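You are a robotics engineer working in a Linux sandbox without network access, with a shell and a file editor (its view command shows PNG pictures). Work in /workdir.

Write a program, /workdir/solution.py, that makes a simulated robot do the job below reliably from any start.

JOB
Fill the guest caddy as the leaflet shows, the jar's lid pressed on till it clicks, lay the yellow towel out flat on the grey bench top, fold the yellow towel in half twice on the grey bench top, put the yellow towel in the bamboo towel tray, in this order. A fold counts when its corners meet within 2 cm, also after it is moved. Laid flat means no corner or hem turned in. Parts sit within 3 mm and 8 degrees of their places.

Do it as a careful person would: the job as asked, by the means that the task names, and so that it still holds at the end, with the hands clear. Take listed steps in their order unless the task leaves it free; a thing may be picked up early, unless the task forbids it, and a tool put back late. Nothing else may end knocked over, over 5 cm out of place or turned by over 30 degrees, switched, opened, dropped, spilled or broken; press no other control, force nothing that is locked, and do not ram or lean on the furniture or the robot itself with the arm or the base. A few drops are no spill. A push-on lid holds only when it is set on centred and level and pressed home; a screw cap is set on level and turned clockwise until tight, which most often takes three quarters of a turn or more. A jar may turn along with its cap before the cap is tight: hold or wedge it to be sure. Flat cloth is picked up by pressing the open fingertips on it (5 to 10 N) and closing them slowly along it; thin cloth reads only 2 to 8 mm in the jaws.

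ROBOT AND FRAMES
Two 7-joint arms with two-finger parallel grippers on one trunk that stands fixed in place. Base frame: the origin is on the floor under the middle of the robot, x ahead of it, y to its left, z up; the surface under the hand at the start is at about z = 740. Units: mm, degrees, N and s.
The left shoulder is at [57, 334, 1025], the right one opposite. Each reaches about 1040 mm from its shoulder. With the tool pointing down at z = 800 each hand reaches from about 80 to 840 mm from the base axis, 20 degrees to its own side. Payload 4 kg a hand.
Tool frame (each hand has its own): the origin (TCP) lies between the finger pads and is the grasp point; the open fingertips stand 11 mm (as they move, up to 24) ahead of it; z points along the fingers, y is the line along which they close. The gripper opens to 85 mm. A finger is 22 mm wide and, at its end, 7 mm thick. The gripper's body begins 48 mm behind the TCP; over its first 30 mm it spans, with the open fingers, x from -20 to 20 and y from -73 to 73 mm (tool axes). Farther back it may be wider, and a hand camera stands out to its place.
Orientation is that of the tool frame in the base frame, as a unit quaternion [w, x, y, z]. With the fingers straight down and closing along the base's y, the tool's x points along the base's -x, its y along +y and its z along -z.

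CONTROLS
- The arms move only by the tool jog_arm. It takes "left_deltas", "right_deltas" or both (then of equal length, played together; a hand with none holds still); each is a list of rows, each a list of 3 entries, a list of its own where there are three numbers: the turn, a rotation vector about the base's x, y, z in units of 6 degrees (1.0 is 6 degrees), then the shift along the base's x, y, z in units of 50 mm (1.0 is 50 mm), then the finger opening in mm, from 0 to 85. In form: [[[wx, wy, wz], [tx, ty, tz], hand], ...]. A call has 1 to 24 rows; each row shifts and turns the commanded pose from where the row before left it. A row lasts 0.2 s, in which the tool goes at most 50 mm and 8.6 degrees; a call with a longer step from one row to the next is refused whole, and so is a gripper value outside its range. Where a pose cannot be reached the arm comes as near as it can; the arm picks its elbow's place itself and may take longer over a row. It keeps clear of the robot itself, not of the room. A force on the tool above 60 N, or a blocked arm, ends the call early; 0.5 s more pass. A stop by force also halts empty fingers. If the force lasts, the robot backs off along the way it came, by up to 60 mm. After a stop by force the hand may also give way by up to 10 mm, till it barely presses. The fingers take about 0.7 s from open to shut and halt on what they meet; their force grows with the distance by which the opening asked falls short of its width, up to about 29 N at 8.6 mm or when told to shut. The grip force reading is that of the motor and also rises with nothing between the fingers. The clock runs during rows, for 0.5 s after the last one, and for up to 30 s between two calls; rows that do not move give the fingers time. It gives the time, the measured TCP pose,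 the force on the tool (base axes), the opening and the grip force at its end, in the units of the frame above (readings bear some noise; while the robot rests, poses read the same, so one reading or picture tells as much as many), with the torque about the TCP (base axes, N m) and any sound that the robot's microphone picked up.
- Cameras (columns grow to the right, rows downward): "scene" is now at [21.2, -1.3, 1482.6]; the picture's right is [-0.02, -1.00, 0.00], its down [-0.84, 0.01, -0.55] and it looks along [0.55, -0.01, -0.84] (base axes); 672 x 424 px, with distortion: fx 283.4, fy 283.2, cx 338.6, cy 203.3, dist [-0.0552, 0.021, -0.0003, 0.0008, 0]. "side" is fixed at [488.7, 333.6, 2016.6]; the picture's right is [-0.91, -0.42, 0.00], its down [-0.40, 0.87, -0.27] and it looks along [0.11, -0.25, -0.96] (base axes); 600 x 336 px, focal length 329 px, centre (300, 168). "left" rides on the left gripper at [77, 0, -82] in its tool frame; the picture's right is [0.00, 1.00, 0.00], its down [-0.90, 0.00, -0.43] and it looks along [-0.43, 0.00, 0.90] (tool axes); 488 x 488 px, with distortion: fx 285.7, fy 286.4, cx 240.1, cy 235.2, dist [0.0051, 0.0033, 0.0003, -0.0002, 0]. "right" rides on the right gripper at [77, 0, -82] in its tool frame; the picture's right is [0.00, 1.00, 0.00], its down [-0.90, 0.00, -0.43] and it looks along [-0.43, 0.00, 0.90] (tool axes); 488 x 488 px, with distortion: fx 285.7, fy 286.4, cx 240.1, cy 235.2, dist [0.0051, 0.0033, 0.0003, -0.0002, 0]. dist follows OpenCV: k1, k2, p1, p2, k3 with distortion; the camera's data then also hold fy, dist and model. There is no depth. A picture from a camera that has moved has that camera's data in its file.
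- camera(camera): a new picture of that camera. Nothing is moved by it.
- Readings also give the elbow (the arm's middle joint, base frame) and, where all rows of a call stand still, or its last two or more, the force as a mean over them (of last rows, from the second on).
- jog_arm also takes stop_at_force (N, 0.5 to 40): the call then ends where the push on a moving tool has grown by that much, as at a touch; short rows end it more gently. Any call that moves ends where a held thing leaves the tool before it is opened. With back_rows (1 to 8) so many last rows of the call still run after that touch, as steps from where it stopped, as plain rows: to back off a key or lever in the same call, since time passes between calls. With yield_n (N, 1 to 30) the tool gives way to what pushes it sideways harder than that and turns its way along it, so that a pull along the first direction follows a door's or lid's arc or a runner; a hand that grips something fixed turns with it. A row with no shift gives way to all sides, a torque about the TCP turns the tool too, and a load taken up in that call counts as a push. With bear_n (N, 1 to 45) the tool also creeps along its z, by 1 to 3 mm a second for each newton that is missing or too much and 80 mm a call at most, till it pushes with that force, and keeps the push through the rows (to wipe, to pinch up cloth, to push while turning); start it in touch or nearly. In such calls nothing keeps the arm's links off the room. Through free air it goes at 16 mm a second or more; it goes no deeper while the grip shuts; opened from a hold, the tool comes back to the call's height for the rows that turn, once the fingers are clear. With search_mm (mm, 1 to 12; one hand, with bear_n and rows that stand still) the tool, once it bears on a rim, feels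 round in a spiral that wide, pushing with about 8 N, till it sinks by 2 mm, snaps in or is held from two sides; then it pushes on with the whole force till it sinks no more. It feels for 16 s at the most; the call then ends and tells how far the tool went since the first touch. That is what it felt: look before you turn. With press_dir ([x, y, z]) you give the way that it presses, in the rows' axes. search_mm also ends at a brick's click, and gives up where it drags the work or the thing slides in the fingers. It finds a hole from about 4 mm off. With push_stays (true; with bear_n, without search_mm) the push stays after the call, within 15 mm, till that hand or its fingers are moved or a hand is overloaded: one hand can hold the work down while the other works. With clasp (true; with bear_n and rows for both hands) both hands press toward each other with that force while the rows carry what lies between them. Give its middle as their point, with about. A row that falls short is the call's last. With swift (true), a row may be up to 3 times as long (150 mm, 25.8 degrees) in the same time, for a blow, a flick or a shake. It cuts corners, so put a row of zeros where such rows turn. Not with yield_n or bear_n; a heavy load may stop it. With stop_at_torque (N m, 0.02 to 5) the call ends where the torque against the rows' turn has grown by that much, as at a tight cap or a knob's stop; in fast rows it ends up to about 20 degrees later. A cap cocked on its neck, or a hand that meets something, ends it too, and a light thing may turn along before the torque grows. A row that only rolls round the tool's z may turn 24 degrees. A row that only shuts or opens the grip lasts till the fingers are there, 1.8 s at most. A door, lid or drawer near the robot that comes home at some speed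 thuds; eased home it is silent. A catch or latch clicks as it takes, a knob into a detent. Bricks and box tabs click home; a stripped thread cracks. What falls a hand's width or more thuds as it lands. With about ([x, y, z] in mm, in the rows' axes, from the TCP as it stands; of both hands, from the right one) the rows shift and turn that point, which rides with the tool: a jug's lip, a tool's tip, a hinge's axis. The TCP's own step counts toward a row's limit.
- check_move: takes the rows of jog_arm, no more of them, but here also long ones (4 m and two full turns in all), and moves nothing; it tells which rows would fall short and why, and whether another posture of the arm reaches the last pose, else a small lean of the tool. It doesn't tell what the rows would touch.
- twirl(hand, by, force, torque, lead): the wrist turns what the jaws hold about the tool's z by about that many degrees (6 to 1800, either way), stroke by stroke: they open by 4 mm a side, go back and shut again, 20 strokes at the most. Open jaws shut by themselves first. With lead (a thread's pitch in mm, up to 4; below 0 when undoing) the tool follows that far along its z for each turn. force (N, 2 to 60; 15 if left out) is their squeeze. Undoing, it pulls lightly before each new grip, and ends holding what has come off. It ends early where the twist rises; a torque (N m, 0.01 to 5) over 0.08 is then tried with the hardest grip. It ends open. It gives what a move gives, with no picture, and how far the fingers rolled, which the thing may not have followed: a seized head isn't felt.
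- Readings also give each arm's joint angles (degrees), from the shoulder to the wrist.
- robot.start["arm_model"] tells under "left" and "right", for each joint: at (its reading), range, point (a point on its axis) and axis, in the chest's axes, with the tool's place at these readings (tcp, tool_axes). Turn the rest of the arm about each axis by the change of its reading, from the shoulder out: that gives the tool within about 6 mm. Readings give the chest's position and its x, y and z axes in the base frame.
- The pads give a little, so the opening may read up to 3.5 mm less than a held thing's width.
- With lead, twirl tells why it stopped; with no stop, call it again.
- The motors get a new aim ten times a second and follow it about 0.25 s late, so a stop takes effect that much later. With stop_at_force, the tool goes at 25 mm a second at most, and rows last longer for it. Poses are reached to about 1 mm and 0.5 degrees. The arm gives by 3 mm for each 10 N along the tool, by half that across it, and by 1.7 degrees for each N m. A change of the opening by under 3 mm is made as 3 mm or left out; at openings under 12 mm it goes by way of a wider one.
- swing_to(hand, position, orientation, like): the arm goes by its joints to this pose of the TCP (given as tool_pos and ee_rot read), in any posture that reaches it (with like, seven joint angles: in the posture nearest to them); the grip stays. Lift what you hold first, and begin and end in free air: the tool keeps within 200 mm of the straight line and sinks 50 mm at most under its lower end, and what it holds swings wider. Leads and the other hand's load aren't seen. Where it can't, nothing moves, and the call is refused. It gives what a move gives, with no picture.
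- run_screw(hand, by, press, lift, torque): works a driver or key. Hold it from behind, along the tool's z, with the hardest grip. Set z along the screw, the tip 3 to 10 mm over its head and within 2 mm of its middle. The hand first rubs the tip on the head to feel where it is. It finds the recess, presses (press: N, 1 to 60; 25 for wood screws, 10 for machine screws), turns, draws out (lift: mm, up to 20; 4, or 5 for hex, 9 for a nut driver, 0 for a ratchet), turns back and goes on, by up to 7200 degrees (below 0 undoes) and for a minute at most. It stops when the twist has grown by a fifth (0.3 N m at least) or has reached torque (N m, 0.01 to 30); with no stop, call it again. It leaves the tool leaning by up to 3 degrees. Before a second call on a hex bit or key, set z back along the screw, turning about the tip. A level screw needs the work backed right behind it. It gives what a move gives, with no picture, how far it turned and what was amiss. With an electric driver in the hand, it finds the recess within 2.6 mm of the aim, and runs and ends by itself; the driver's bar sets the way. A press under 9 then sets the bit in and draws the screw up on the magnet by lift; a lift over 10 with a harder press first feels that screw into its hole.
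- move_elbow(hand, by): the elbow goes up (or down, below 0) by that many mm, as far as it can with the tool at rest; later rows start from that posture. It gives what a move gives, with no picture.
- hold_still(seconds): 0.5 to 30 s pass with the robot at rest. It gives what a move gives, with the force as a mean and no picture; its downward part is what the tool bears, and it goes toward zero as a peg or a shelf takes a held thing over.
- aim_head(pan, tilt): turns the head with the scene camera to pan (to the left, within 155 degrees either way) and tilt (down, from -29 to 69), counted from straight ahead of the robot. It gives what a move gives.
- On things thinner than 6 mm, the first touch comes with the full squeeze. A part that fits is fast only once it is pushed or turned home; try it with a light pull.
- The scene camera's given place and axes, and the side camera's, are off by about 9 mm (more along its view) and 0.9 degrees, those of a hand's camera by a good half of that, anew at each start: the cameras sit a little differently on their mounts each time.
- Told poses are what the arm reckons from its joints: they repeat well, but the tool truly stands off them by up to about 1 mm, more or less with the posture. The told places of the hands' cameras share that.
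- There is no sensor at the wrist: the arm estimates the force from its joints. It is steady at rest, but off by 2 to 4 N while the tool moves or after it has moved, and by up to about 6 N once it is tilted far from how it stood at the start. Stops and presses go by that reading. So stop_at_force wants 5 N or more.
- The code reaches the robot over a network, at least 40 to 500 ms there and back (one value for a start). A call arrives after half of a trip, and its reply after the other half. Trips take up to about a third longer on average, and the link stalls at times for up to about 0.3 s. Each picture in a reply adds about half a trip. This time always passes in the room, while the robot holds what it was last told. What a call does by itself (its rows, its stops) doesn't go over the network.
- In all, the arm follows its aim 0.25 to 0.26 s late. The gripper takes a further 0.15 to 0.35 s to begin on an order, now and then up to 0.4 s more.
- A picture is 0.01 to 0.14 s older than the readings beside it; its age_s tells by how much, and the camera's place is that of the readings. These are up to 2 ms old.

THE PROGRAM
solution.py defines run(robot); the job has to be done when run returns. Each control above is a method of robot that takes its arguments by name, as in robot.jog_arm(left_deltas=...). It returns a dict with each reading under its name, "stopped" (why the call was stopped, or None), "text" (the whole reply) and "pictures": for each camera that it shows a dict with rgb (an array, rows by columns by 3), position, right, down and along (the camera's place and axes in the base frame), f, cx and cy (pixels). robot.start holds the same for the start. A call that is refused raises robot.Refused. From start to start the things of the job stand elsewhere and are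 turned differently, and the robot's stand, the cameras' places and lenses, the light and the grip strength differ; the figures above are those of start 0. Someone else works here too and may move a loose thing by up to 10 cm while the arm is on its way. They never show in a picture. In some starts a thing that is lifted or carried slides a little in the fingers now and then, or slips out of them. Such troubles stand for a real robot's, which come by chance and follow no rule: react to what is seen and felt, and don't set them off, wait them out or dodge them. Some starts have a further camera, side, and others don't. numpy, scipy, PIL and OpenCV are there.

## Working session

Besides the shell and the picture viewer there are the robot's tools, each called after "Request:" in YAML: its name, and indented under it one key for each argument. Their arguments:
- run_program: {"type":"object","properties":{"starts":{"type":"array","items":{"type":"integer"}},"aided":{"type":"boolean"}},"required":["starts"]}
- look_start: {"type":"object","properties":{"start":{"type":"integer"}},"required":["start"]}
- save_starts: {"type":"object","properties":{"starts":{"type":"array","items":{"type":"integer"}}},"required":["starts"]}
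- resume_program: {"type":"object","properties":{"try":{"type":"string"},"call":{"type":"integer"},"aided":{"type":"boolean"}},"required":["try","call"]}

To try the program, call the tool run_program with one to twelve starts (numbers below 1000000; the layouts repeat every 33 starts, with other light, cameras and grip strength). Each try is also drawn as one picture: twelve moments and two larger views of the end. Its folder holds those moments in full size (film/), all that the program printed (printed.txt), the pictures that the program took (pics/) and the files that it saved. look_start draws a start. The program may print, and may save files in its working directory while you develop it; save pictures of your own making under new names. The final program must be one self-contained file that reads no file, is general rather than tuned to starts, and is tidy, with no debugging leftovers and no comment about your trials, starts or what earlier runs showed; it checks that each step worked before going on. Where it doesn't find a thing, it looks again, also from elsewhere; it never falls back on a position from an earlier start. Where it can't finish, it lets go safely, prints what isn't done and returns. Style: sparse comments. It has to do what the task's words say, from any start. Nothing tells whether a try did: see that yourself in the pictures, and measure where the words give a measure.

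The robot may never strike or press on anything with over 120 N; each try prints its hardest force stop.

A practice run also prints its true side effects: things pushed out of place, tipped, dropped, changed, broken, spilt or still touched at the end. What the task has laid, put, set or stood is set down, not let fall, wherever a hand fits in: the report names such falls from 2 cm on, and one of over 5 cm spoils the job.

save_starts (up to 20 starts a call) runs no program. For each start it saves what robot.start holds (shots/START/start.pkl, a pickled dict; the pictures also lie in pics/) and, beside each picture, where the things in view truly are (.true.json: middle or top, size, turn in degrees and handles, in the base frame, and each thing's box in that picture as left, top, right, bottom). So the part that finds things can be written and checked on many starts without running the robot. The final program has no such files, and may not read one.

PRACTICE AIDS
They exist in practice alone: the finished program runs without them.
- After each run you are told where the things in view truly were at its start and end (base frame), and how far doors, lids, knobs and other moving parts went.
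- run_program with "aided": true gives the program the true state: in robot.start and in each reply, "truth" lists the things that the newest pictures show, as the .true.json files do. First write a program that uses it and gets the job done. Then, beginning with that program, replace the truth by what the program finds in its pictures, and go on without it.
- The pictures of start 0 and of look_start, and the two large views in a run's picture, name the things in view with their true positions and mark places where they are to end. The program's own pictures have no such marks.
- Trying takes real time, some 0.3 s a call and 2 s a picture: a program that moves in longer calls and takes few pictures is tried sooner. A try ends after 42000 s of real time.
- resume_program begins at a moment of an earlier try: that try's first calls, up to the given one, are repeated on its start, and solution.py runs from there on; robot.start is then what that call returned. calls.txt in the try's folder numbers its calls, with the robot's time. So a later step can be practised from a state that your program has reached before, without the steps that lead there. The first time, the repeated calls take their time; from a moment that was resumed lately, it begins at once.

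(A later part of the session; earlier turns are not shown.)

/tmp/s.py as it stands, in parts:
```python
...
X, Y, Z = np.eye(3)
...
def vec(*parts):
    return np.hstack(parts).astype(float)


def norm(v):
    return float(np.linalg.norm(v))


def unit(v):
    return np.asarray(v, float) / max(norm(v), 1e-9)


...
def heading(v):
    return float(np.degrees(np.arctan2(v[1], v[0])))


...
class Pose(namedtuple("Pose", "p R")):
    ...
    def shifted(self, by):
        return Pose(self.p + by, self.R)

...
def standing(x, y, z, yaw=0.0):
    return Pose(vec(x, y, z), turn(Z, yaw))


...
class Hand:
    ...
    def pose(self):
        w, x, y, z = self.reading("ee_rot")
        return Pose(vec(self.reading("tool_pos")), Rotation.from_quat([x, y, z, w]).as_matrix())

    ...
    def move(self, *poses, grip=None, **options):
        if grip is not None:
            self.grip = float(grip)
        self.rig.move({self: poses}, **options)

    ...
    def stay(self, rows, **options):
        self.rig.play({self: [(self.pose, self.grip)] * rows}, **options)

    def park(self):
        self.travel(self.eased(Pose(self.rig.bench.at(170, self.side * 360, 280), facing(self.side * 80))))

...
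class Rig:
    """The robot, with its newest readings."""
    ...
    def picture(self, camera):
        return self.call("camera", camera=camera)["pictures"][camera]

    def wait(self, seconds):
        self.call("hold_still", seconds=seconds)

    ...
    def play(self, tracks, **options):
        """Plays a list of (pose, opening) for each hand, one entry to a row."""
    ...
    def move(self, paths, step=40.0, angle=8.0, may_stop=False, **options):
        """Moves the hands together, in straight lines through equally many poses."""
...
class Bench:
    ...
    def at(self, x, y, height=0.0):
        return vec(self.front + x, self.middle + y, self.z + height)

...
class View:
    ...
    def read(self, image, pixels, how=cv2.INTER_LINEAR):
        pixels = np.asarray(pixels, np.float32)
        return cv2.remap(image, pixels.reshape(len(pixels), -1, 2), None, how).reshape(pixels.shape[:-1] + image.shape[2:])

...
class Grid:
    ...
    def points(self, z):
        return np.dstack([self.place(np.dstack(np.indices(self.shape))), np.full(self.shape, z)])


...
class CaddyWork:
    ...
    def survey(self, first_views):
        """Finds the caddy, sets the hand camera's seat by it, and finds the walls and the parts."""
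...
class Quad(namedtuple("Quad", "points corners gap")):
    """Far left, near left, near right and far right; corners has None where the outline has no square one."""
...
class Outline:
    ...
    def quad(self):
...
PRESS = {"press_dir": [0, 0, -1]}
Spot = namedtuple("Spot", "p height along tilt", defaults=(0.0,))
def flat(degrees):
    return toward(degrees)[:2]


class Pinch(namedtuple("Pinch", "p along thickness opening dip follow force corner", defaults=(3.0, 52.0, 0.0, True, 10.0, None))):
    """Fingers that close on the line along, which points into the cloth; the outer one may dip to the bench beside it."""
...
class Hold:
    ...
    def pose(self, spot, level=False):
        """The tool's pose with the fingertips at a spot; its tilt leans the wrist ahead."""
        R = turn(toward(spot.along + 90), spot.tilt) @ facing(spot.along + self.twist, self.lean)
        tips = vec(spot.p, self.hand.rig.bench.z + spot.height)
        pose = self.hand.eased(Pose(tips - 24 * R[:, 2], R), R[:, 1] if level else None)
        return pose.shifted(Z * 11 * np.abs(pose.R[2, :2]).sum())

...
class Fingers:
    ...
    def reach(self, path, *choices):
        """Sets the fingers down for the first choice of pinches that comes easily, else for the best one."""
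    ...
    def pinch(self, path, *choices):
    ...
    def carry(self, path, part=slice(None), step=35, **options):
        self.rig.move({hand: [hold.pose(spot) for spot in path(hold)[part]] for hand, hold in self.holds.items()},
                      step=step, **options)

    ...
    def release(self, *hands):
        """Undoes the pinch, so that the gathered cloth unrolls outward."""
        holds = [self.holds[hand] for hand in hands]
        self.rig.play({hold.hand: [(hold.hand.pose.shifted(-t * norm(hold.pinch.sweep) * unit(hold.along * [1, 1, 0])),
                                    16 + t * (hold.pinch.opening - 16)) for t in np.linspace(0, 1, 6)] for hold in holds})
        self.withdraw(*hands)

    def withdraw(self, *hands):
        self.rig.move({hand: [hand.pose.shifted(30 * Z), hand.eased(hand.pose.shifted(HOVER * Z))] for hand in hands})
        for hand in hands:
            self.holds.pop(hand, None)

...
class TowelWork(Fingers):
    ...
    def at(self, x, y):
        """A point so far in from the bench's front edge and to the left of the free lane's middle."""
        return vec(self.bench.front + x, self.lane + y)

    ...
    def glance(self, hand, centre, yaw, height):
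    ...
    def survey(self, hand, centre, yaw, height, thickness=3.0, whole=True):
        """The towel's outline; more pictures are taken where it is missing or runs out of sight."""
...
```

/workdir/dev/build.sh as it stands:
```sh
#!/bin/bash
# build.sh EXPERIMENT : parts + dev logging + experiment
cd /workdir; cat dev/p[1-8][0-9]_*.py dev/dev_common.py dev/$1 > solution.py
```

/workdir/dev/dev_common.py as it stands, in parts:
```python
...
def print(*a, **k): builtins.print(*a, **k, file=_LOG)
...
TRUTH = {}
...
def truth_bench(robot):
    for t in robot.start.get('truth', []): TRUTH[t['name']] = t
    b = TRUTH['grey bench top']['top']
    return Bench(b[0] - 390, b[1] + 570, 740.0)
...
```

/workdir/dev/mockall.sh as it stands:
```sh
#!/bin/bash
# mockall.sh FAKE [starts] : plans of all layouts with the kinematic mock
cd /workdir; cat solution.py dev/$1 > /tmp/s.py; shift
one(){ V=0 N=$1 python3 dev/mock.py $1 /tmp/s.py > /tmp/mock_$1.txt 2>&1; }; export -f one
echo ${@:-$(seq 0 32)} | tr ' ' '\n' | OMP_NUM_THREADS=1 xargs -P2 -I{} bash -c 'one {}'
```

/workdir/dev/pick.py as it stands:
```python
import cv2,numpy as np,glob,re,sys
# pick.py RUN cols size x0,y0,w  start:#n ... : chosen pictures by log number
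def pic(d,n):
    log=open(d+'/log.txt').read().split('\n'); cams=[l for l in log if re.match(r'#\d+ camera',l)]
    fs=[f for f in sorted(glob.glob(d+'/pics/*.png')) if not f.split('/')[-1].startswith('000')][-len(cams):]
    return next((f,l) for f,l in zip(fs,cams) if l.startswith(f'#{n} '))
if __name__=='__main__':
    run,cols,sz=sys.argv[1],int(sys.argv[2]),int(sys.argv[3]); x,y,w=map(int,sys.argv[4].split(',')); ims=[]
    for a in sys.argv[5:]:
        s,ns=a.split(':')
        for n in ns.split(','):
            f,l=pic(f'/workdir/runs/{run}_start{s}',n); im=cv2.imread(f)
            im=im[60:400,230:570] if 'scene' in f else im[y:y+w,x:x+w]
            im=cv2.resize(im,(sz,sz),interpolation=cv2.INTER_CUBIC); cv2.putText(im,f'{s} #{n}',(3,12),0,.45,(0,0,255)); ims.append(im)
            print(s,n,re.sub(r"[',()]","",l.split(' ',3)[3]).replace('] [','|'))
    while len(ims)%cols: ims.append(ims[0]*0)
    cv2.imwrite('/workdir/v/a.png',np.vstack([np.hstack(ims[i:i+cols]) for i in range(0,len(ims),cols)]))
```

```bash
cd /workdir; grep -E "camera|SCORE|pinched|plan|Error|Trouble" runs/033_start11/log.txt | sed -e "s/[',()]//g" | cut -c1-140; ls runs/033_start11/pics | tail -20
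```

```text
  > plan 0.0 [right -90 0 56 array[ 487.9 -306.5] left 90 0 56 array[486.6 -36. ]]
  > pinched [4.1 5.5]
#8 camera right [[307 -24 781] [294 -321 780] [279 -326 786] [275 -36 786]] 0.07 979.0
#10 camera right [[299 -25 743] [301 -323 745] [285 -327 743] [277 -36 743]] 0.19 918.0
#12 camera right [[319 -25 743] [321 -323 744] [307 -325 746] [306 -29 753]] 0.51 770.0
#14 camera right [[319 -25 743] [320 -323 744] [307 -325 745] [305 -29 752]] 0.51 773.0
#16 camera right [[319 -25 743] [320 -323 744] [307 -325 745] [305 -29 752]] 0.51 774.0
#20 camera right [[319 -25 743] [320 -323 744] [307 -325 745] [305 -29 752]] 0.51 774.0
SCORE fold1 open 0.51 top 774.0 spread 300 [[319 -25 743] [320 -323 744] [307 -325 745] [305 -29 752]]
  > plan 4.0 [right -90 -16 64 array[ 480.8 -191.2] left -90 0 64 array[ 329.8 -191.9]]
  > pinched [9.1 10.8]
#28 camera right [[318 -319 774] [322 -334 818] [309 -328 828] [308 -284 790]] 0.11 946.0
#30 camera right [[319 -321 743] [323 -321 764] [309 -316 774] [308 -267 744]] 0.12 891.0
#32 camera right [[323 -313 743] [323 -287 756] [309 -281 765] [303 -271 743]] 0.16 879.0
#34 camera right [[322 -308 743] [322 -274 759] [309 -265 757] [304 -270 743]] 0.27 793.0
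#36 camera right [[321 -308 743] [322 -274 759] [308 -265 757] [304 -270 743]] 0.28 793.0
#38 camera right [[321 -308 743] [322 -273 759] [308 -265 757] [304 -270 743]] 0.29 778.0
#45 camera right [[321 -308 743] [322 -273 759] [308 -265 757] [304 -270 743]] 0.29 778.0
SCORE fold2 open 0.29 top 778.0 spread 45 [[321 -308 743] [322 -273 759] [308 -265 757] [304 -270 743]]
095_right.json
095_right.png
097_right.json
097_right.png
102_right.json
102_right.png
112_right.json
112_right.png
114_right.json
114_right.png
116_right.json
116_right.png
118_right.json
118_right.png
120_right.json
120_right.png
123_right.json
123_right.png
131_right.json
131_right.png
```

View /workdir/runs/033_start11/film.png

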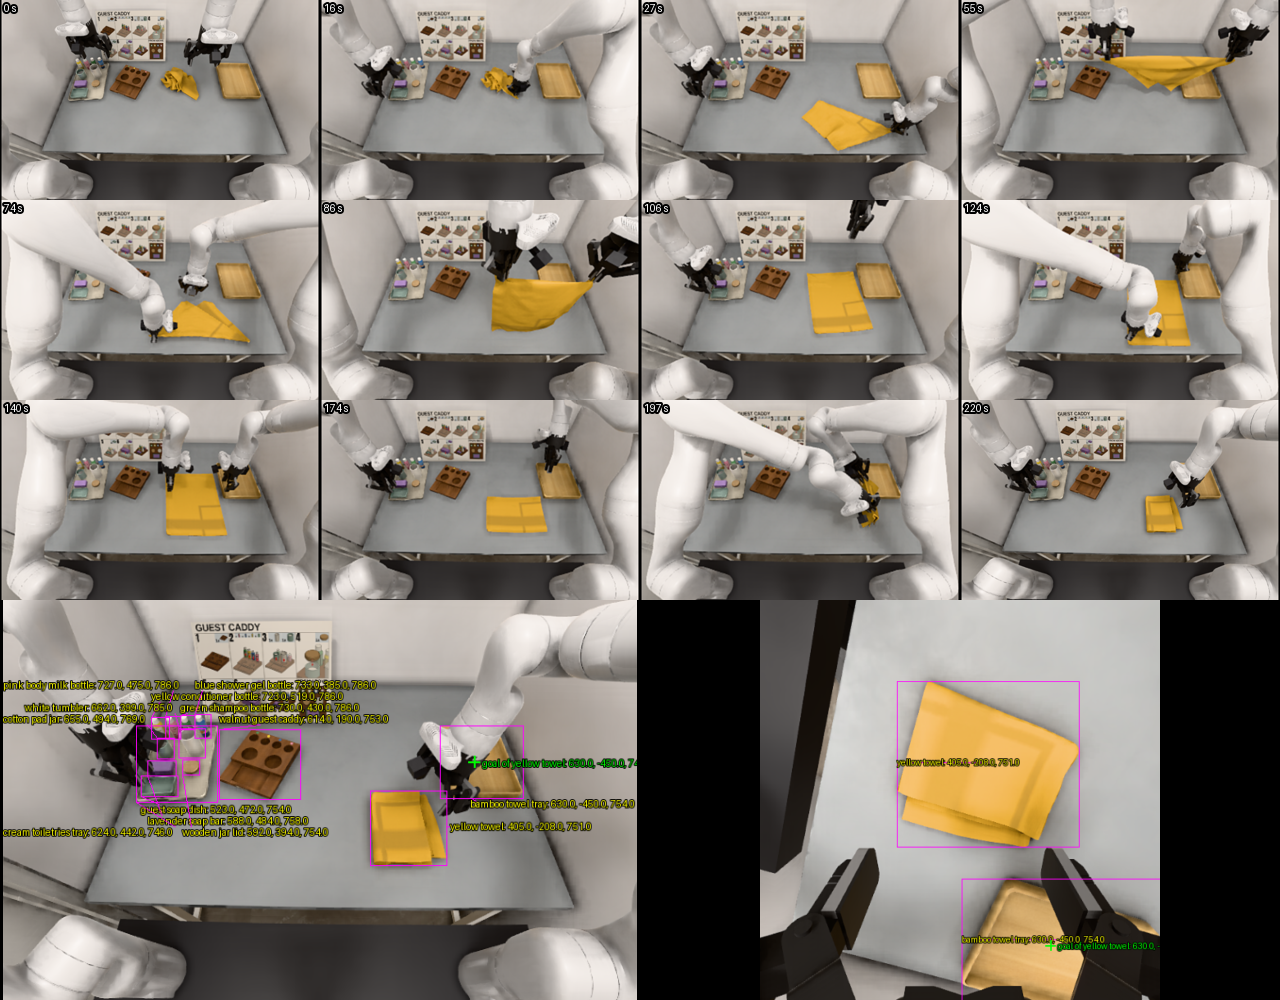

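```bash
cd /workdir; for r in 028 029 030 031; do echo == $r; sed -n '/^SHOW_TOWEL=True/,$p' runs/${r}_start11/solution.py > /tmp/e$r.txt; done; diff /tmp/e028.txt /tmp/e030.txt | grep '^>' | cut -c1-200; echo; diff /tmp/e030.txt /tmp/e031.txt | grep '^>' | cut -c1-200; for r in 030 031; do grep -E "camera" runs/${r}_start11/log.txt | sed -e "s/[',()]//g" | cut -c1-110 | head -6; done; python3 dev/pick.py 028 4 300 40,20,400 11:25,28,29,33 >/dev/null
```

```text
== 028
== 029
== 030
== 031
>     rig.play({R:[(R.pose.shifted(-a*t*24),16+48*t) for t in np.linspace(0,1,6)]}); rig.picture('right')
>     d=np.array([[291,-39],[292,-328],[294,-322],[297,-27.]]); l,r=vec(294,-39),vec(293,-322)
>     fold(w,{R:Pinch(vec(296,-27)-33*y+13*x,-90,4,56,2),L:Pinch(vec(294,-29)-31*y+172*x,-90,4,56,2)},{R:r+15*x,L:r+172*x},{R:24,L:34},64,False)
>     transfer(w,c,vec(530,-518),Pinch(c+26*toward(40)[:2],40,6,64,5,1),lambda g:[(g,0,36),(g,8,20)])

>     l,r=vec(294,-27),vec(293,-322)
>     P={R:Pinch(l-24*y+15*x,-90,6,64,5),L:Pinch(l-24*y+172*x,-90,6,64,5)}; goals={R:r+15*x,L:r+172*x}; tops={R:24,L:34}; back=69; T={R:-55,L:0}
>     def at(st): return lambda hold:[Spot(goals[hold.hand]+a*toward(hold.pinch.along)[:2],tops[hold.hand]+h,hold.pinch.along,t*T[hold.hand]) for a,h,t in st]
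>     def path(hold):
>         pinch=hold.pinch; start=pinch.p+22*toward(pinch.along)[:2]; run=at([(-back,0,0)])(hold)[0].p-start; n=norm(run)+30
>         return [Spot(start+t*run,tops[hold.hand]+10+lift*n,pinch.along,k*T[hold.hand]) for t,lift,k in ((0.04,0.08,0),(0.38,0.37,0.3),(0.6,0.37,0.7),(0.92,0.1,1),(1,-0.04,1),(1,0,0))]
>     w.pinch(P,path,10); rig.picture('right'); w.carry(path,slice(3),step=25); w.carry(path,slice(3,5),step=20)
>     rig.picture('right')
>     w.carry(path,slice(5,6),step=20)
>     rig.picture('right')
>     rig.play({h:[(h.pose,30)] for h in P})
>     w.carry(at([(5-back,45,0)]))
>     rig.picture('right')
>     if not mock: d=corners(); print('FOLD2',(d-d[2]).tolist())
#8 camera right [[290 -256 782] [290 -315 752] [292 -309 743] [309 -232 767]] 0.24 803.0
#11 camera right [[291 -337 755] [290 -315 749] [292 -309 743] [289 -308 781]] 0.28 786.0
#12 camera left [[291 -337 755] [290 -315 748] [292 -309 743] [286 -314 757]] 0.28 777.0
#16 camera right [[291 -337 755] [290 -315 748] [292 -309 743] [286 -314 757]] 0.28 777.0
#21 camera right [[336 -298 746] [325 -283 751] [297 -307 745] [324 -284 762]] 0.26 780.0
#24 camera scene [[463 -213 993] [452 -198 995] [359 -114 778] [450 -197 1006]] 0.14 1024.0
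#6 camera right [[301 -75 747] [292 -318 751] [293 -311 743] [305 -73 754]] 0.45 770.0
#9 camera right [[300 -253 780] [291 -313 751] [293 -306 743] [307 -258 785]] 0.27 794.0
#11 camera right [[299 -253 780] [291 -312 751] [293 -306 743] [306 -250 784]] 0.27 802.0
#14 camera right [[289 -311 761] [291 -312 751] [293 -306 743] [286 -273 762]] 0.28 781.0
```

View /workdir/v/a.png

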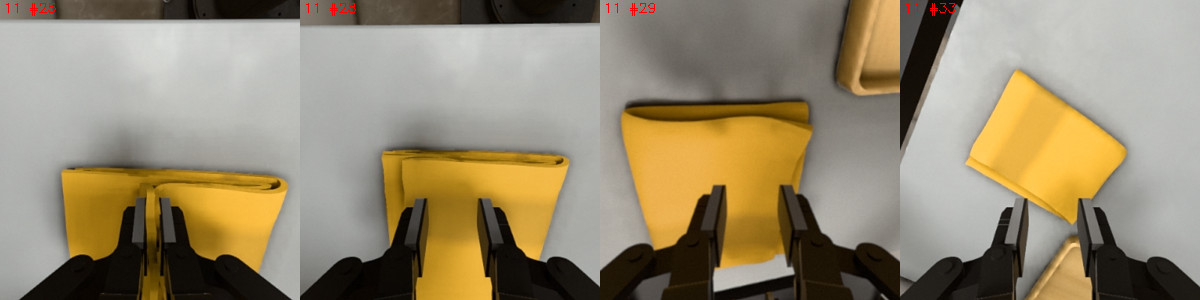

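```bash
cd /workdir; grep -E "^#(1|20|45) |^#44 " runs/033_start11/log.txt | cut -c1-60; grep -n "" runs/033_start11/calls.txt | sed -n '56,62p;68,74p' | cut -c1-110
cat > dev/xl.py <<'E'
SHOW_TOWEL=True
MOCK='V' in os.environ
x,y=X[:2],Y[:2]
def corners(): return np.array(TRUTH['yellow towel']['own_corners'],float)[:,:2]
def score(tag):
    t=TRUTH['yellow towel']; d=np.array(t['own_corners'],float)
    print('SCORE',tag,'open',t['lies_open'],'top',t['top_z'],'spread %.0f'%max(norm((a-b)[:2]) for a in d for b in d),d.astype(int).tolist())
def setup(robot):
    rig=Rig(robot); b=rig.bench=truth_bench(robot)
    c=TRUTH['walnut guest caddy']; w=TowelWork(rig,standing(*c['centre'][:2],740,c['yaw'])); w.lane=b.middle-165
    w.tray=standing(*b.at(420,-440))
    return rig,w,rig.left,rig.right
def slide(w,hand,a,b,along,turned=0,thick=22,opening=60):
    path=lambda hold:[Spot(a+t*(b-a),thick-8,along+t*turned) for t in (.33,.67,1)]
    w.reach(path,{hand:Pinch(a,along,thick,opening,0,False)})
    hand.stay(3,bear_n=5,**PRESS); h=hand.pose.p[2]-w.holds[hand].down.p[2]+thick+2
    path=lambda hold:[Spot(a+t*(b-a),h,along+t*turned) for t in (.33,.67,1)]
    w.carry(path,step=12,bear_n=5,**PRESS); w.withdraw(hand)
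E
cat > dev/x17.py <<'E'
@guarded
def run(robot):
    rig,w,L,R=setup(robot)
    slide(w,R,vec(385,-255),vec(360,-468),0)
    q=w.survey(R,vec(370,-450),-30,230,12).quad() if not MOCK else Quad(np.array([[470,-373],[265,-373],[265,-527],[470,-527.]]),0,0); score('slid'); print(q.points.tolist())
    edge=(q.points[0]+q.points[3])/2; yy=-450
    P=Pinch(edge-25*x,180,12,66,11)
    path=lambda hold:[Spot(p,h,180) for p,h in ((edge-50*x,48),(vec(560,yy),48),(vec(620,yy),36),(vec(692,yy),28),(vec(692,yy),18))]
    w.pinch(path,{R:P}); rig.picture('right')
    w.carry(path,slice(1),step=15); rig.picture('right')
    w.carry(path,slice(1,3),step=15); rig.picture('right'); rig.picture('scene')
    w.carry(path,slice(3,5),step=12); rig.picture('right')
    w.release(R); rig.picture('right')
    w.glance(R,vec(610,-450),-40,240); score('tray')
E
sed -i 's#dev/dev_common.py dev/$1#dev/dev_common.py $(for f in "$@"; do echo dev/$f; done)#' dev/build.sh; dev/build.sh xl.py x17.py; dev/mockall.sh none.py 11; grep -E "LIMIT|ARMS|plan|Error|Trouble" /tmp/mock_11.txt
```

```text
#1 jog_a t=137.5 w=1227  r [ 488.2 -306.9  898.6] j[ -5  26 
#20 camera right ('[[319, -25, 743], [320, -323, 744], [307,
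#44 jog_a t=220.0 w=1876  r [ 375.5 -220.4  959.8] j[ -2  11
#45 camera right ('[[321, -308, 743], [322, -273, 759], [308
56:56 130.6 s jog_arm
57:57 131.9 s jog_arm
58:58 132.1 s camera
59:59 137.5 s jog_arm
60:60 140.2 s jog_arm
61:61 142.1 s jog_arm
62:62 143.4 s jog_arm
68:68 160.8 s camera
69:69 164.1 s jog_arm
70:70 164.3 s camera
71:71 165.7 s jog_arm
72:72 165.9 s camera
73:73 167.8 s jog_arm
74:74 168.0 s camera
  > plan 0.0 [('right', -90, 0, 60, array([ 385., -255.]))]
  > plan 0.0 [('right', 90, 0, 66, array([ 445., -450.]))]
```

Request:
resume_program:
  try: "028_start11"
  call: 91
  aided: true

```text
start 11: the program ran to its end; ended at 219 s after 9 calls; force stops 1, the hardest at 60 N; side effects: towel tray is still touched; picture: runs/034_start11/film.png
truly, at the start (base frame, mm): walnut guest caddy middle [614.0, 190.0, 753.0], turned -112.0 degrees; green shampoo bottle middle [730.0, 430.0, 786.0], turned -86.0 degrees; yellow conditioner bottle middle [723.0, 519.0, 786.0], turned -86.0 degrees; blue shower gel bottle middle [733.0, 385.0, 786.0], turned -86.0 degrees; pink body milk bottle middle [727.0, 475.0, 786.0], turned -86.0 degrees; cotton pad jar middle [655.0, 494.0, 769.0], turned -86.0 degrees; white tumbler middle [662.0, 399.0, 785.0], turned -86.0 degrees; guest soap dish middle [523.0, 472.0, 754.0], turned -86.0 degrees; lavender soap bar middle [588.0, 484.0, 758.0], turned -86.0 degrees; wooden jar lid middle [592.0, 394.0, 754.0], turned -86.0 degrees; yellow towel middle [622.0, -98.0, 762.0], its own corners [[636.0, 6.0, 743.0], [538.0, -87.0, 754.0], [489.0, -192.0, 744.0], [680.0, -18.0, 766.0]], 25% lying open; grey bench top top [600.0, -10.0, 740.0], turned -90.0 degrees; bamboo towel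 tray top [630.0, -450.0, 746.0], turned -90.0 degrees; cream toiletries tray middle [624.0, 442.0, 746.0], turned -86.0 degrees
truly, at the end (base frame, mm): walnut guest caddy middle [614.0, 190.0, 753.0], turned -112.0 degrees; green shampoo bottle middle [730.0, 430.0, 786.0], turned -86.0 degrees; yellow conditioner bottle middle [723.0, 519.0, 786.0], turned -86.0 degrees; blue shower gel bottle middle [733.0, 385.0, 786.0], turned -86.0 degrees; pink body milk bottle middle [727.0, 475.0, 786.0], turned -86.0 degrees; cotton pad jar middle [655.0, 494.0, 769.0], turned -86.0 degrees; white tumbler middle [662.0, 399.0, 785.0], turned -86.0 degrees; guest soap dish middle [523.0, 472.0, 754.0], turned -86.0 degrees; lavender soap bar middle [588.0, 484.0, 758.0], turned -86.0 degrees; wooden jar lid middle [592.0, 394.0, 754.0], turned -86.0 degrees; yellow towel middle [370.0, -427.0, 751.0], its own corners [[271.0, -495.0, 756.0], [270.0, -495.0, 751.0], [273.0, -490.0, 743.0], [272.0, -477.0, 760.0]], 27% lying open; grey bench top top [600.0, -10.0, 740.0], turned -90.0 degrees; bamboo towel tray top [630.0, -450.0, 746.0], turned -90.0 degrees; bamboo towel tray middle [630.0, -450.0, 754.0], turned -90.0 degrees; cream toiletries tray middle [624.0, 442.0, 746.0], turned -86.0 degrees
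uble(self.stopped)
<run_path>.Trouble: stopped in row 6 (right hand): the force on the tool passed its limit at 60 N (the readings are from after the stop); the commanded pose is now the measured one
```

```bash
cd /workdir; cut -c1-200 runs/034_start11/log.txt | sed -e 's/  */ /g' | head -16
```

```text
wall clock 1798622839.0402915
 > plan 0.0 [('right', -90, 0, 60, array([ 385., -255.]))]
#1 jog_a t=202.0 w=1357 r [ 384.6 -255.7 918.6] j[-13 16 -31 117 10 50 66] F[-0.3 0.9 0. ] o60.0 
#2 jog_a t=204.1 w=1362 r [ 384.7 -254.1 787.4] j[ -1 32 -19 127 26 24 51] F[-0.6 -0.9 0. ] o60.0 
#3 jog_a t=205.4 w=1369 {'bear_n': 5, 'press_dir': [0, 0, -1]} r [ 384.8 -254.4 782.7] j[ 0 33 -18 127 26 24 50] F[ 0.2 -1.8 1.9] o60.0 
#4 jog_a t=209.9 w=1412 {'bear_n': 5, 'press_dir': [0, 0, -1]} r [ 360. -467.9 773. ] j[-41 35 -22 128 34 23 81] F[0.1 1.2 4.7] o60.5 
#5 jog_a t=211.4 w=1424 r [ 360.1 -468.4 902.3] j[-56 19 -39 119 16 47 98] F[-0.8 -1.4 -0.8] o60.0 
#6 jog_a t=213.7 w=1429 r [ 357.6 -443.1 970.2] j[-65 22 -58 107 16 70 152] F[-0.4 -0.2 -1.4] o85.2 
#7 camera right ('[[271, -495, 756], [270, -495, 751], [273, -490, 743], [272, -477, 760]]', 0.27, 777.0)
 outline area 30261 blind 0.00 [ 277. -498.] a94 s198/153 [ 479. -508.] a87 s139/199 [ 484. -363.] a93 s194/141 [ 287. -344.] a89 s154/192
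SCORE slid open 0.27 top 777.0 spread 18 [[271, -495, 756], [270, -495, 751], [273, -490, 743], [272, -477, 760]]
[[484.0248711297728, -362.9977293946316], [287.01972662845697, -343.70343620388735], [277.47324810301654, -498.2621851617573], [479.1244565609156, -507.9987846823297]]
 > plan 0.0 [('right', 90, 0, 66, array([ 456.6, -435.5]))]
#8 jog_a t=216.6 w=1437 r [ 459.5 -435. 901. ] j[-35 34 -32 96 20 66 85] F[-1.2 -0.7 -1. ] o66.0 
#9 jog_a t=218.7 w=1443 r [ 460.6 -435.8 786.2] j[-31 44 -27 103 27 49 79] F[-0.4 -3. 2. ] o66.0 stopped in row 6 (right hand): the force on the tool passed its limit at 60 N (the readings are
Traceback (most recent call last):
```

```bash
cd /workdir; python3 - <<'E'
s=open('dev/xl.py').read()
s=s.replace("hand.stay(3,bear_n=5,**PRESS); h=","hand.stay(6,bear_n=7,**PRESS); h=")
open('dev/xl.py','w').write(s)
s=open('dev/x17.py').read()
s=s.replace("vec(360,-468),0)","vec(350,-468),0,thick=16)")
open('dev/x17.py','w').write(s)
E
dev/build.sh xl.py x17.py
```

```text
(no output)
```

Request:
resume_program:
  try: "028_start11"
  call: 91
  aided: true

```text
start 11: the program ran to its end; ended at 244 s after 25 calls; force stops 0; side effects: none; picture: runs/035_start11/film.png
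truly, at the start (base frame, mm): walnut guest caddy middle [614.0, 190.0, 753.0], turned -112.0 degrees; green shampoo bottle middle [730.0, 430.0, 786.0], turned -86.0 degrees; yellow conditioner bottle middle [723.0, 519.0, 786.0], turned -86.0 degrees; blue shower gel bottle middle [733.0, 385.0, 786.0], turned -86.0 degrees; pink body milk bottle middle [727.0, 475.0, 786.0], turned -86.0 degrees; cotton pad jar middle [655.0, 494.0, 769.0], turned -86.0 degrees; white tumbler middle [662.0, 399.0, 785.0], turned -86.0 degrees; guest soap dish middle [523.0, 472.0, 754.0], turned -86.0 degrees; lavender soap bar middle [588.0, 484.0, 758.0], turned -86.0 degrees; wooden jar lid middle [592.0, 394.0, 754.0], turned -86.0 degrees; yellow towel middle [622.0, -98.0, 762.0], its own corners [[636.0, 6.0, 743.0], [538.0, -87.0, 754.0], [489.0, -192.0, 744.0], [680.0, -18.0, 766.0]], 25% lying open; grey bench top top [600.0, -10.0, 740.0], turned -90.0 degrees; bamboo towel tray top [630.0, -450.0, 746.0], turned -90.0 degrees; cream toiletries tray middle [624.0, 442.0, 746.0], turned -86.0 degrees
truly, at the end (base frame, mm): walnut guest caddy middle [614.0, 190.0, 753.0], turned -112.0 degrees; green shampoo bottle middle [730.0, 430.0, 786.0], turned -86.0 degrees; yellow conditioner bottle middle [723.0, 519.0, 786.0], turned -86.0 degrees; blue shower gel bottle middle [733.0, 385.0, 786.0], turned -86.0 degrees; pink body milk bottle middle [727.0, 475.0, 786.0], turned -86.0 degrees; cotton pad jar middle [655.0, 494.0, 769.0], turned -86.0 degrees; white tumbler middle [662.0, 399.0, 785.0], turned -86.0 degrees; guest soap dish middle [523.0, 472.0, 754.0], turned -86.0 degrees; lavender soap bar middle [588.0, 484.0, 758.0], turned -86.0 degrees; wooden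 jar lid middle [592.0, 394.0, 754.0], turned -86.0 degrees; yellow towel middle [636.0, -448.0, 759.0], its own corners [[551.0, -526.0, 757.0], [550.0, -527.0, 751.0], [552.0, -521.0, 743.0], [551.0, -508.0, 760.0]], 24% lying open; grey bench top top [600.0, -10.0, 740.0], turned -90.0 degrees; bamboo towel tray top [835.0, -442.0, 746.0], turned -88.0 degrees; bamboo towel tray middle [835.0, -442.0, 754.0], turned -88.0 degrees; cream toiletries tray middle [624.0, 442.0, 746.0], turned -86.0 degrees
```

```bash
cd /workdir; cat > dev/c.sh <<'E'
#!/bin/bash
cd /workdir; grep -E "camera|SCORE|pinched|Error|Trouble|FOLD" runs/$1*/log.txt -h | sed -e "s/[',()]//g" -e 's/ camera//' -e 's/\] \[/|/g' | cut -c1-130
E
chmod +x dev/c.sh; dev/c.sh 035
```

```text
#7 right [[261 -527 757|260 -528 751|262 -522 743|263 -510 760]] 0.27 776.0
SCORE slid open 0.27 top 776.0 spread 18 [[261 -527 757|260 -528 751|262 -522 743|263 -510 760]]
  > pinched [12.7]
#13 right [[267 -531 756|266 -532 751|268 -526 743|269 -513 760]] 0.24 787.0
#15 right [[275 -533 756|274 -534 751|275 -528 743|275 -515 760]] 0.22 820.0
#17 right [[478 -525 757|477 -526 751|478 -520 743|477 -507 760]] 0.22 813.0
#18 scene [[478 -525 757|477 -526 751|478 -520 743|477 -507 760]] 0.22 813.0
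#20 right [[554 -526 757|553 -526 751|554 -520 743|553 -508 760]] 0.23 811.0
#23 right [[551 -526 757|550 -527 751|552 -521 743|551 -508 760]] 0.24 811.0
#25 right [[551 -526 757|550 -527 751|552 -521 743|551 -508 760]] 0.24 811.0
SCORE tray open 0.24 top 811.0 spread 19 [[551 -526 757|550 -527 751|552 -521 743|551 -508 760]]
```

```bash
cd /workdir; python3 dev/pick.py 035 3 330 0,0,488 11:13,15,17,18,20,25 >/dev/null; grep -E "^#(14|16|19) " runs/035_start11/log.txt | sed -e 's/  */ /g' | cut -c1-150
```

```text
#14 jog_a t=229.3 w=228 r [ 414.6 -464.6 805.4] j[-39 34 -25 117 24 35 88] F[ 0.1 0.4 -1.5] o11.3 
#16 jog_a t=233.2 w=288 r [ 620. -450.3 800.2] j[-24 53 -24 76 23 57 86] F[-1.8 -0.7 1.2] o11.3 
#19 jog_a t=235.9 w=332 r [ 695.3 -450.6 795.4] j[-20 61 -23 56 22 65 89] F[-3.7 -2.8 17.2] o11.3 
```

View /workdir/v/a.png

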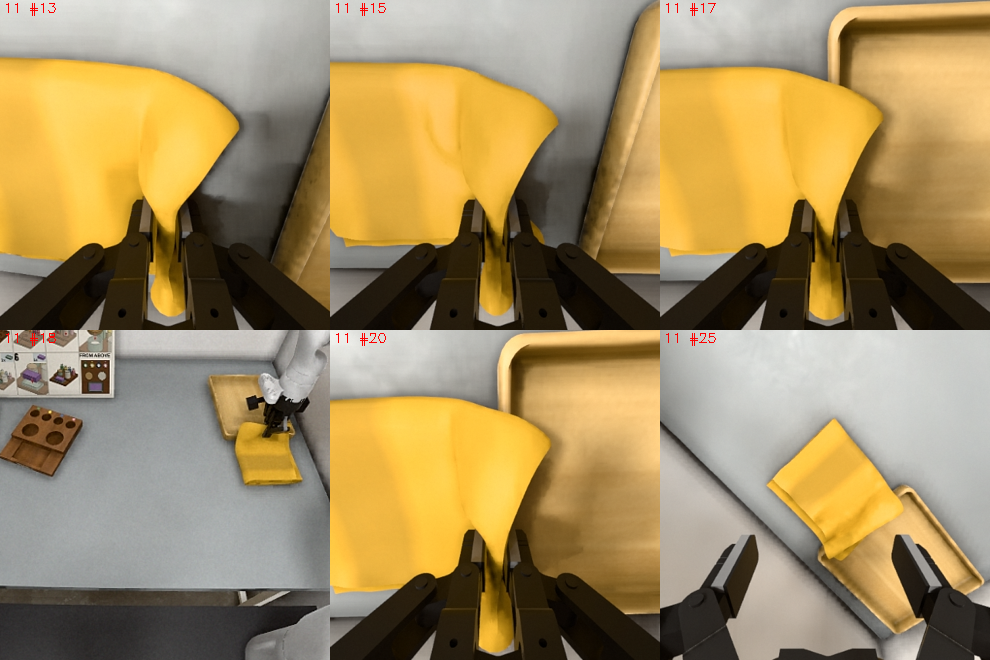

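```bash
cd /workdir; cat > dev/x17.py <<'E'
@guarded
def run(robot):
    rig,w,L,R=setup(robot)
    slide(w,R,vec(385,-255),vec(350,-462),0,thick=16)
    q=w.survey(R,vec(370,-450),-30,230,12).quad() if not MOCK else Quad(np.array([[470,-373],[265,-373],[265,-527],[470,-527.]]),0,0); score('slid'); print(q.points.tolist())
    edge=(q.points[0]+q.points[3])/2; yy=-450
    P=Pinch(edge-25*x,180,12,66,11)
    path=lambda hold:[Spot(p,h,180) for p,h in ((edge-50*x,48),(vec(460,yy),100),(vec(533,yy),115),(vec(588,yy),112),(vec(633,yy),78),(vec(672,yy),48),(vec(690,yy),30))]
    w.pinch(path,{R:P})
    w.carry(path,slice(3),step=15); rig.picture('right')
    w.carry(path,slice(3,4),step=12); rig.picture('right')
    w.carry(path,slice(4,5),step=12); rig.picture('right')
    w.carry(path,slice(5,7),step=12); rig.picture('right')
    w.release(R); rig.picture('right')
    w.glance(R,vec(610,-450),-40,240); score('tray')
E
dev/build.sh xl.py x17.py
```

```text
(no output)
```

Request:
resume_program:
  try: "028_start11"
  call: 91
  aided: true

```text
start 11: the program ran to its end; ended at 240 s after 24 calls; force stops 0; side effects: none; picture: runs/036_start11/film.png
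truly, at the start (base frame, mm): walnut guest caddy middle [614.0, 190.0, 753.0], turned -112.0 degrees; green shampoo bottle middle [730.0, 430.0, 786.0], turned -86.0 degrees; yellow conditioner bottle middle [723.0, 519.0, 786.0], turned -86.0 degrees; blue shower gel bottle middle [733.0, 385.0, 786.0], turned -86.0 degrees; pink body milk bottle middle [727.0, 475.0, 786.0], turned -86.0 degrees; cotton pad jar middle [655.0, 494.0, 769.0], turned -86.0 degrees; white tumbler middle [662.0, 399.0, 785.0], turned -86.0 degrees; guest soap dish middle [523.0, 472.0, 754.0], turned -86.0 degrees; lavender soap bar middle [588.0, 484.0, 758.0], turned -86.0 degrees; wooden jar lid middle [592.0, 394.0, 754.0], turned -86.0 degrees; yellow towel middle [622.0, -98.0, 762.0], its own corners [[636.0, 6.0, 743.0], [538.0, -87.0, 754.0], [489.0, -192.0, 744.0], [680.0, -18.0, 766.0]], 25% lying open; grey bench top top [600.0, -10.0, 740.0], turned -90.0 degrees; bamboo towel tray top [630.0, -450.0, 746.0], turned -90.0 degrees; cream toiletries tray middle [624.0, 442.0, 746.0], turned -86.0 degrees
truly, at the end (base frame, mm): walnut guest caddy middle [614.0, 190.0, 753.0], turned -112.0 degrees; green shampoo bottle middle [730.0, 430.0, 786.0], turned -86.0 degrees; yellow conditioner bottle middle [723.0, 519.0, 786.0], turned -86.0 degrees; blue shower gel bottle middle [733.0, 385.0, 786.0], turned -86.0 degrees; pink body milk bottle middle [727.0, 475.0, 786.0], turned -86.0 degrees; cotton pad jar middle [655.0, 494.0, 769.0], turned -86.0 degrees; white tumbler middle [662.0, 399.0, 785.0], turned -86.0 degrees; guest soap dish middle [523.0, 472.0, 754.0], turned -86.0 degrees; lavender soap bar middle [588.0, 484.0, 758.0], turned -86.0 degrees; wooden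 jar lid middle [592.0, 394.0, 754.0], turned -86.0 degrees; yellow towel middle [639.0, -449.0, 758.0], its own corners [[550.0, -528.0, 763.0], [551.0, -528.0, 757.0], [547.0, -522.0, 749.0], [544.0, -507.0, 765.0]], 26% lying open; grey bench top top [600.0, -10.0, 740.0], turned -90.0 degrees; bamboo towel tray top [630.0, -450.0, 746.0], turned -90.0 degrees; bamboo towel tray middle [630.0, -450.0, 754.0], turned -90.0 degrees; cream toiletries tray middle [624.0, 442.0, 746.0], turned -86.0 degrees
```

```bash
cd /workdir; dev/c.sh 036; cat > dev/last.py <<'E'
import sys,re,subprocess,glob
run=sys.argv[1]; d=glob.glob(f'/workdir/runs/{run}_start*')[0]
ns=re.findall(r'#(\d+) camera',open(d+'/log.txt').read())
ns=[ns[int(i)] for i in sys.argv[4].split(',')] if len(sys.argv)>4 else ns[-int(sys.argv[2])*2:]
subprocess.run(['python3','/workdir/dev/pick.py',run,sys.argv[2],sys.argv[3],'0,0,488',d.split('start')[-1]+':'+','.join(ns)],stdout=subprocess.DEVNULL)
E
python3 dev/last.py 036 3 300
```

```text
#7 right [[260 -520 756|259 -521 751|261 -515 743|262 -503 760]] 0.27 776.0
SCORE slid open 0.27 top 776.0 spread 18 [[260 -520 756|259 -521 751|261 -515 743|262 -503 760]]
  > pinched [8.9]
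#13 right [[427 -522 757|427 -523 751|428 -517 743|422 -504 760]] 0.17 885.0
#15 right [[471 -527 767|472 -527 760|473 -521 746|467 -509 768]] 0.2 888.0
#17 right [[515 -529 763|516 -530 757|512 -524 749|508 -508 770]] 0.2 854.0
#19 right [[544 -529 763|546 -530 757|541 -523 749|539 -508 765]] 0.24 806.0
#22 right [[550 -528 763|551 -528 757|547 -522 749|544 -507 765]] 0.26 786.0
#24 right [[550 -528 763|551 -528 757|547 -522 749|544 -507 765]] 0.26 786.0
SCORE tray open 0.26 top 786.0 spread 22 [[550 -528 763|551 -528 757|547 -522 749|544 -507 765]]
```

View /workdir/v/a.png

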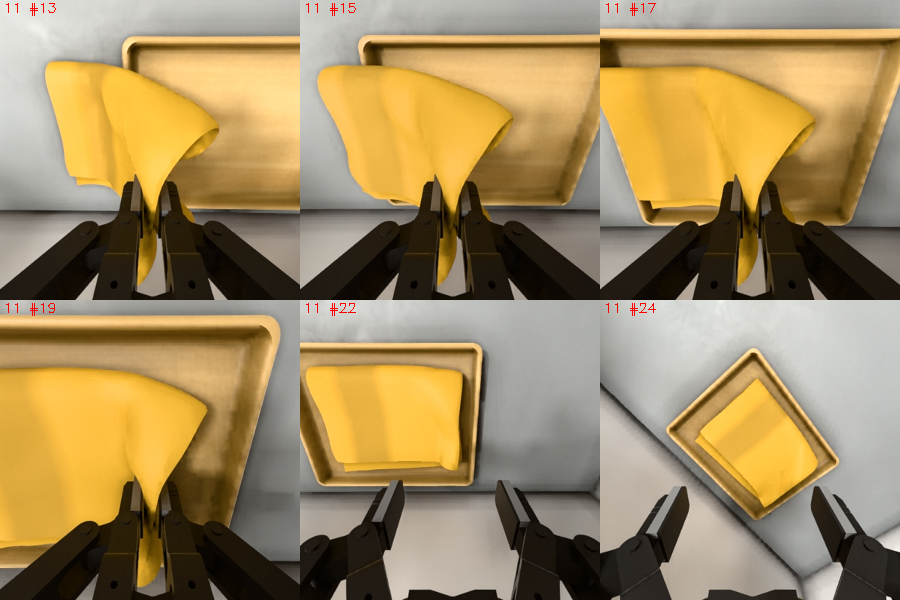

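```bash
cd /workdir; cat >> dev/xl.py <<'E'
def fold1(w,c,tilt=30):
    rig=w.rig; L,R=rig.hands
    l,r=(c[0]+c[3])/2,(c[1]+c[2])/2; u=unit(r-l); yaw=heading(u)+90
    P={L:Pinch(l+12*u,yaw,3,56,0,False),R:Pinch(r-12*u,yaw,3,56,0,False)}; half=norm(r-l)/2-13
    def at(st): return lambda hold:[Spot(w.at(55+a,hold.hand.side*half),h,0,t) for a,h,t in st]
    lay=at([(10,225,tilt),(10,190,tilt),(28,160,tilt),(125,68,tilt),(205,12,tilt),(245,8,tilt),(265,20,tilt),(285,60,tilt)])
    path=lambda hold:[Spot(hold.pinch.p,70,yaw),Spot(hold.pinch.p,205,yaw)]+lay(hold)
    w.pinch(path,P); w.carry(path,slice(3),step=30); rig.wait(1); w.carry(path,slice(3,7),step=20); rig.picture('right')
    w.carry(path,slice(7,8),step=15); rig.picture('right')
    rig.play({h:[(h.pose,24)] for h in P}); w.carry(path,slice(8,10),step=15); rig.picture('right')
    for h in P: h.grip=0
    w.carry(at([(215,60,0),(215,22,0)]),step=20)
    w.carry(at([(240,14,0),(262,9,0),(280,9,0),(285,50,0)]),step=8); rig.picture('right')
    w.withdraw(L,R)
def fold2(w,l,r,depth,T=60,back=64,shut=0):
    """l, r: near corners of the halved towel"""
    rig=w.rig; L,R=rig.hands; u=unit(r-l); along=heading(u); v=flat(along+90)
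    P={R:Pinch(l+26*u+15*v,along,6,68,5),L:Pinch(l+26*u+(depth-24)*v,along,6,68,5)}
    goals={R:r+15*v,L:r+(depth-24)*v}; tops={R:22,L:32}; tilt={R:T,L:0}
    def at(st): return lambda hold:[Spot(goals[hold.hand]+a*u,tops[hold.hand]+h,along,t*tilt[hold.hand]) for a,h,t in st]
    def path(hold):
        start=hold.pinch.p+30*u; run=at([(-back,0,0)])(hold)[0].p-start; n=norm(run)+20
        return [Spot(start+t*run,tops[hold.hand]+6+lift*n,along,k*tilt[hold.hand]) for t,lift,k in ((0.04,0.08,0),(0.38,0.37,0.4),(0.6,0.37,0.8),(0.92,0.1,1),(1,0,1),(1,0,0))]
    w.pinch(path,P); rig.picture('right'); w.carry(path,slice(3),step=25); w.carry(path,slice(3,5),step=20); rig.picture('right')
    w.carry(path,slice(5,6),step=20); rig.picture('right')
    rig.play({h:[(h.pose.shifted(-vec(u,0)*(g/2-4)),g) for g in (20,32,44,56,56,56,56,56)] for h in P}); rig.picture('right')
    rig.move({h:[h.pose.shifted(vec(8*u,45))] for h in P},step=12); rig.picture('right')
    w.withdraw(L,R); rig.picture('right'); score('fold2')
E
cat > dev/x16.py <<'E'
@guarded
def run(robot):
    rig,w,L,R=setup(robot)
    fold1(w,np.array([[685,-21],[687,-315],[289,-322],[288,-27.]])); rig.picture('right'); score('fold1')
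    d=corners() if not MOCK else np.array([[320,-25],[320,-320]])[[0,1,1,0]]
    if max(norm(d[0]-d[3]),norm(d[1]-d[2]))>12: return
    L.park()
    fold2(w,(d[0]+d[3])/2,(d[1]+d[2])/2,198)
E
dev/build.sh xl.py x16.py; dev/mockall.sh none.py 11; grep -E "LIMIT|ARMS|plan|Error|Trouble" /tmp/mock_11.txt
```

```text
  > plan 0.0 [('right', -90, 0, 56, array([ 487.9, -306.5])), ('left', 90, 0, 56, array([486.6, -36. ]))]
    raise Trouble("the towel cannot be taken there")
Trouble: the towel cannot be taken there
    raise Trouble("the towel cannot be taken there")
Trouble: the towel cannot be taken there
```

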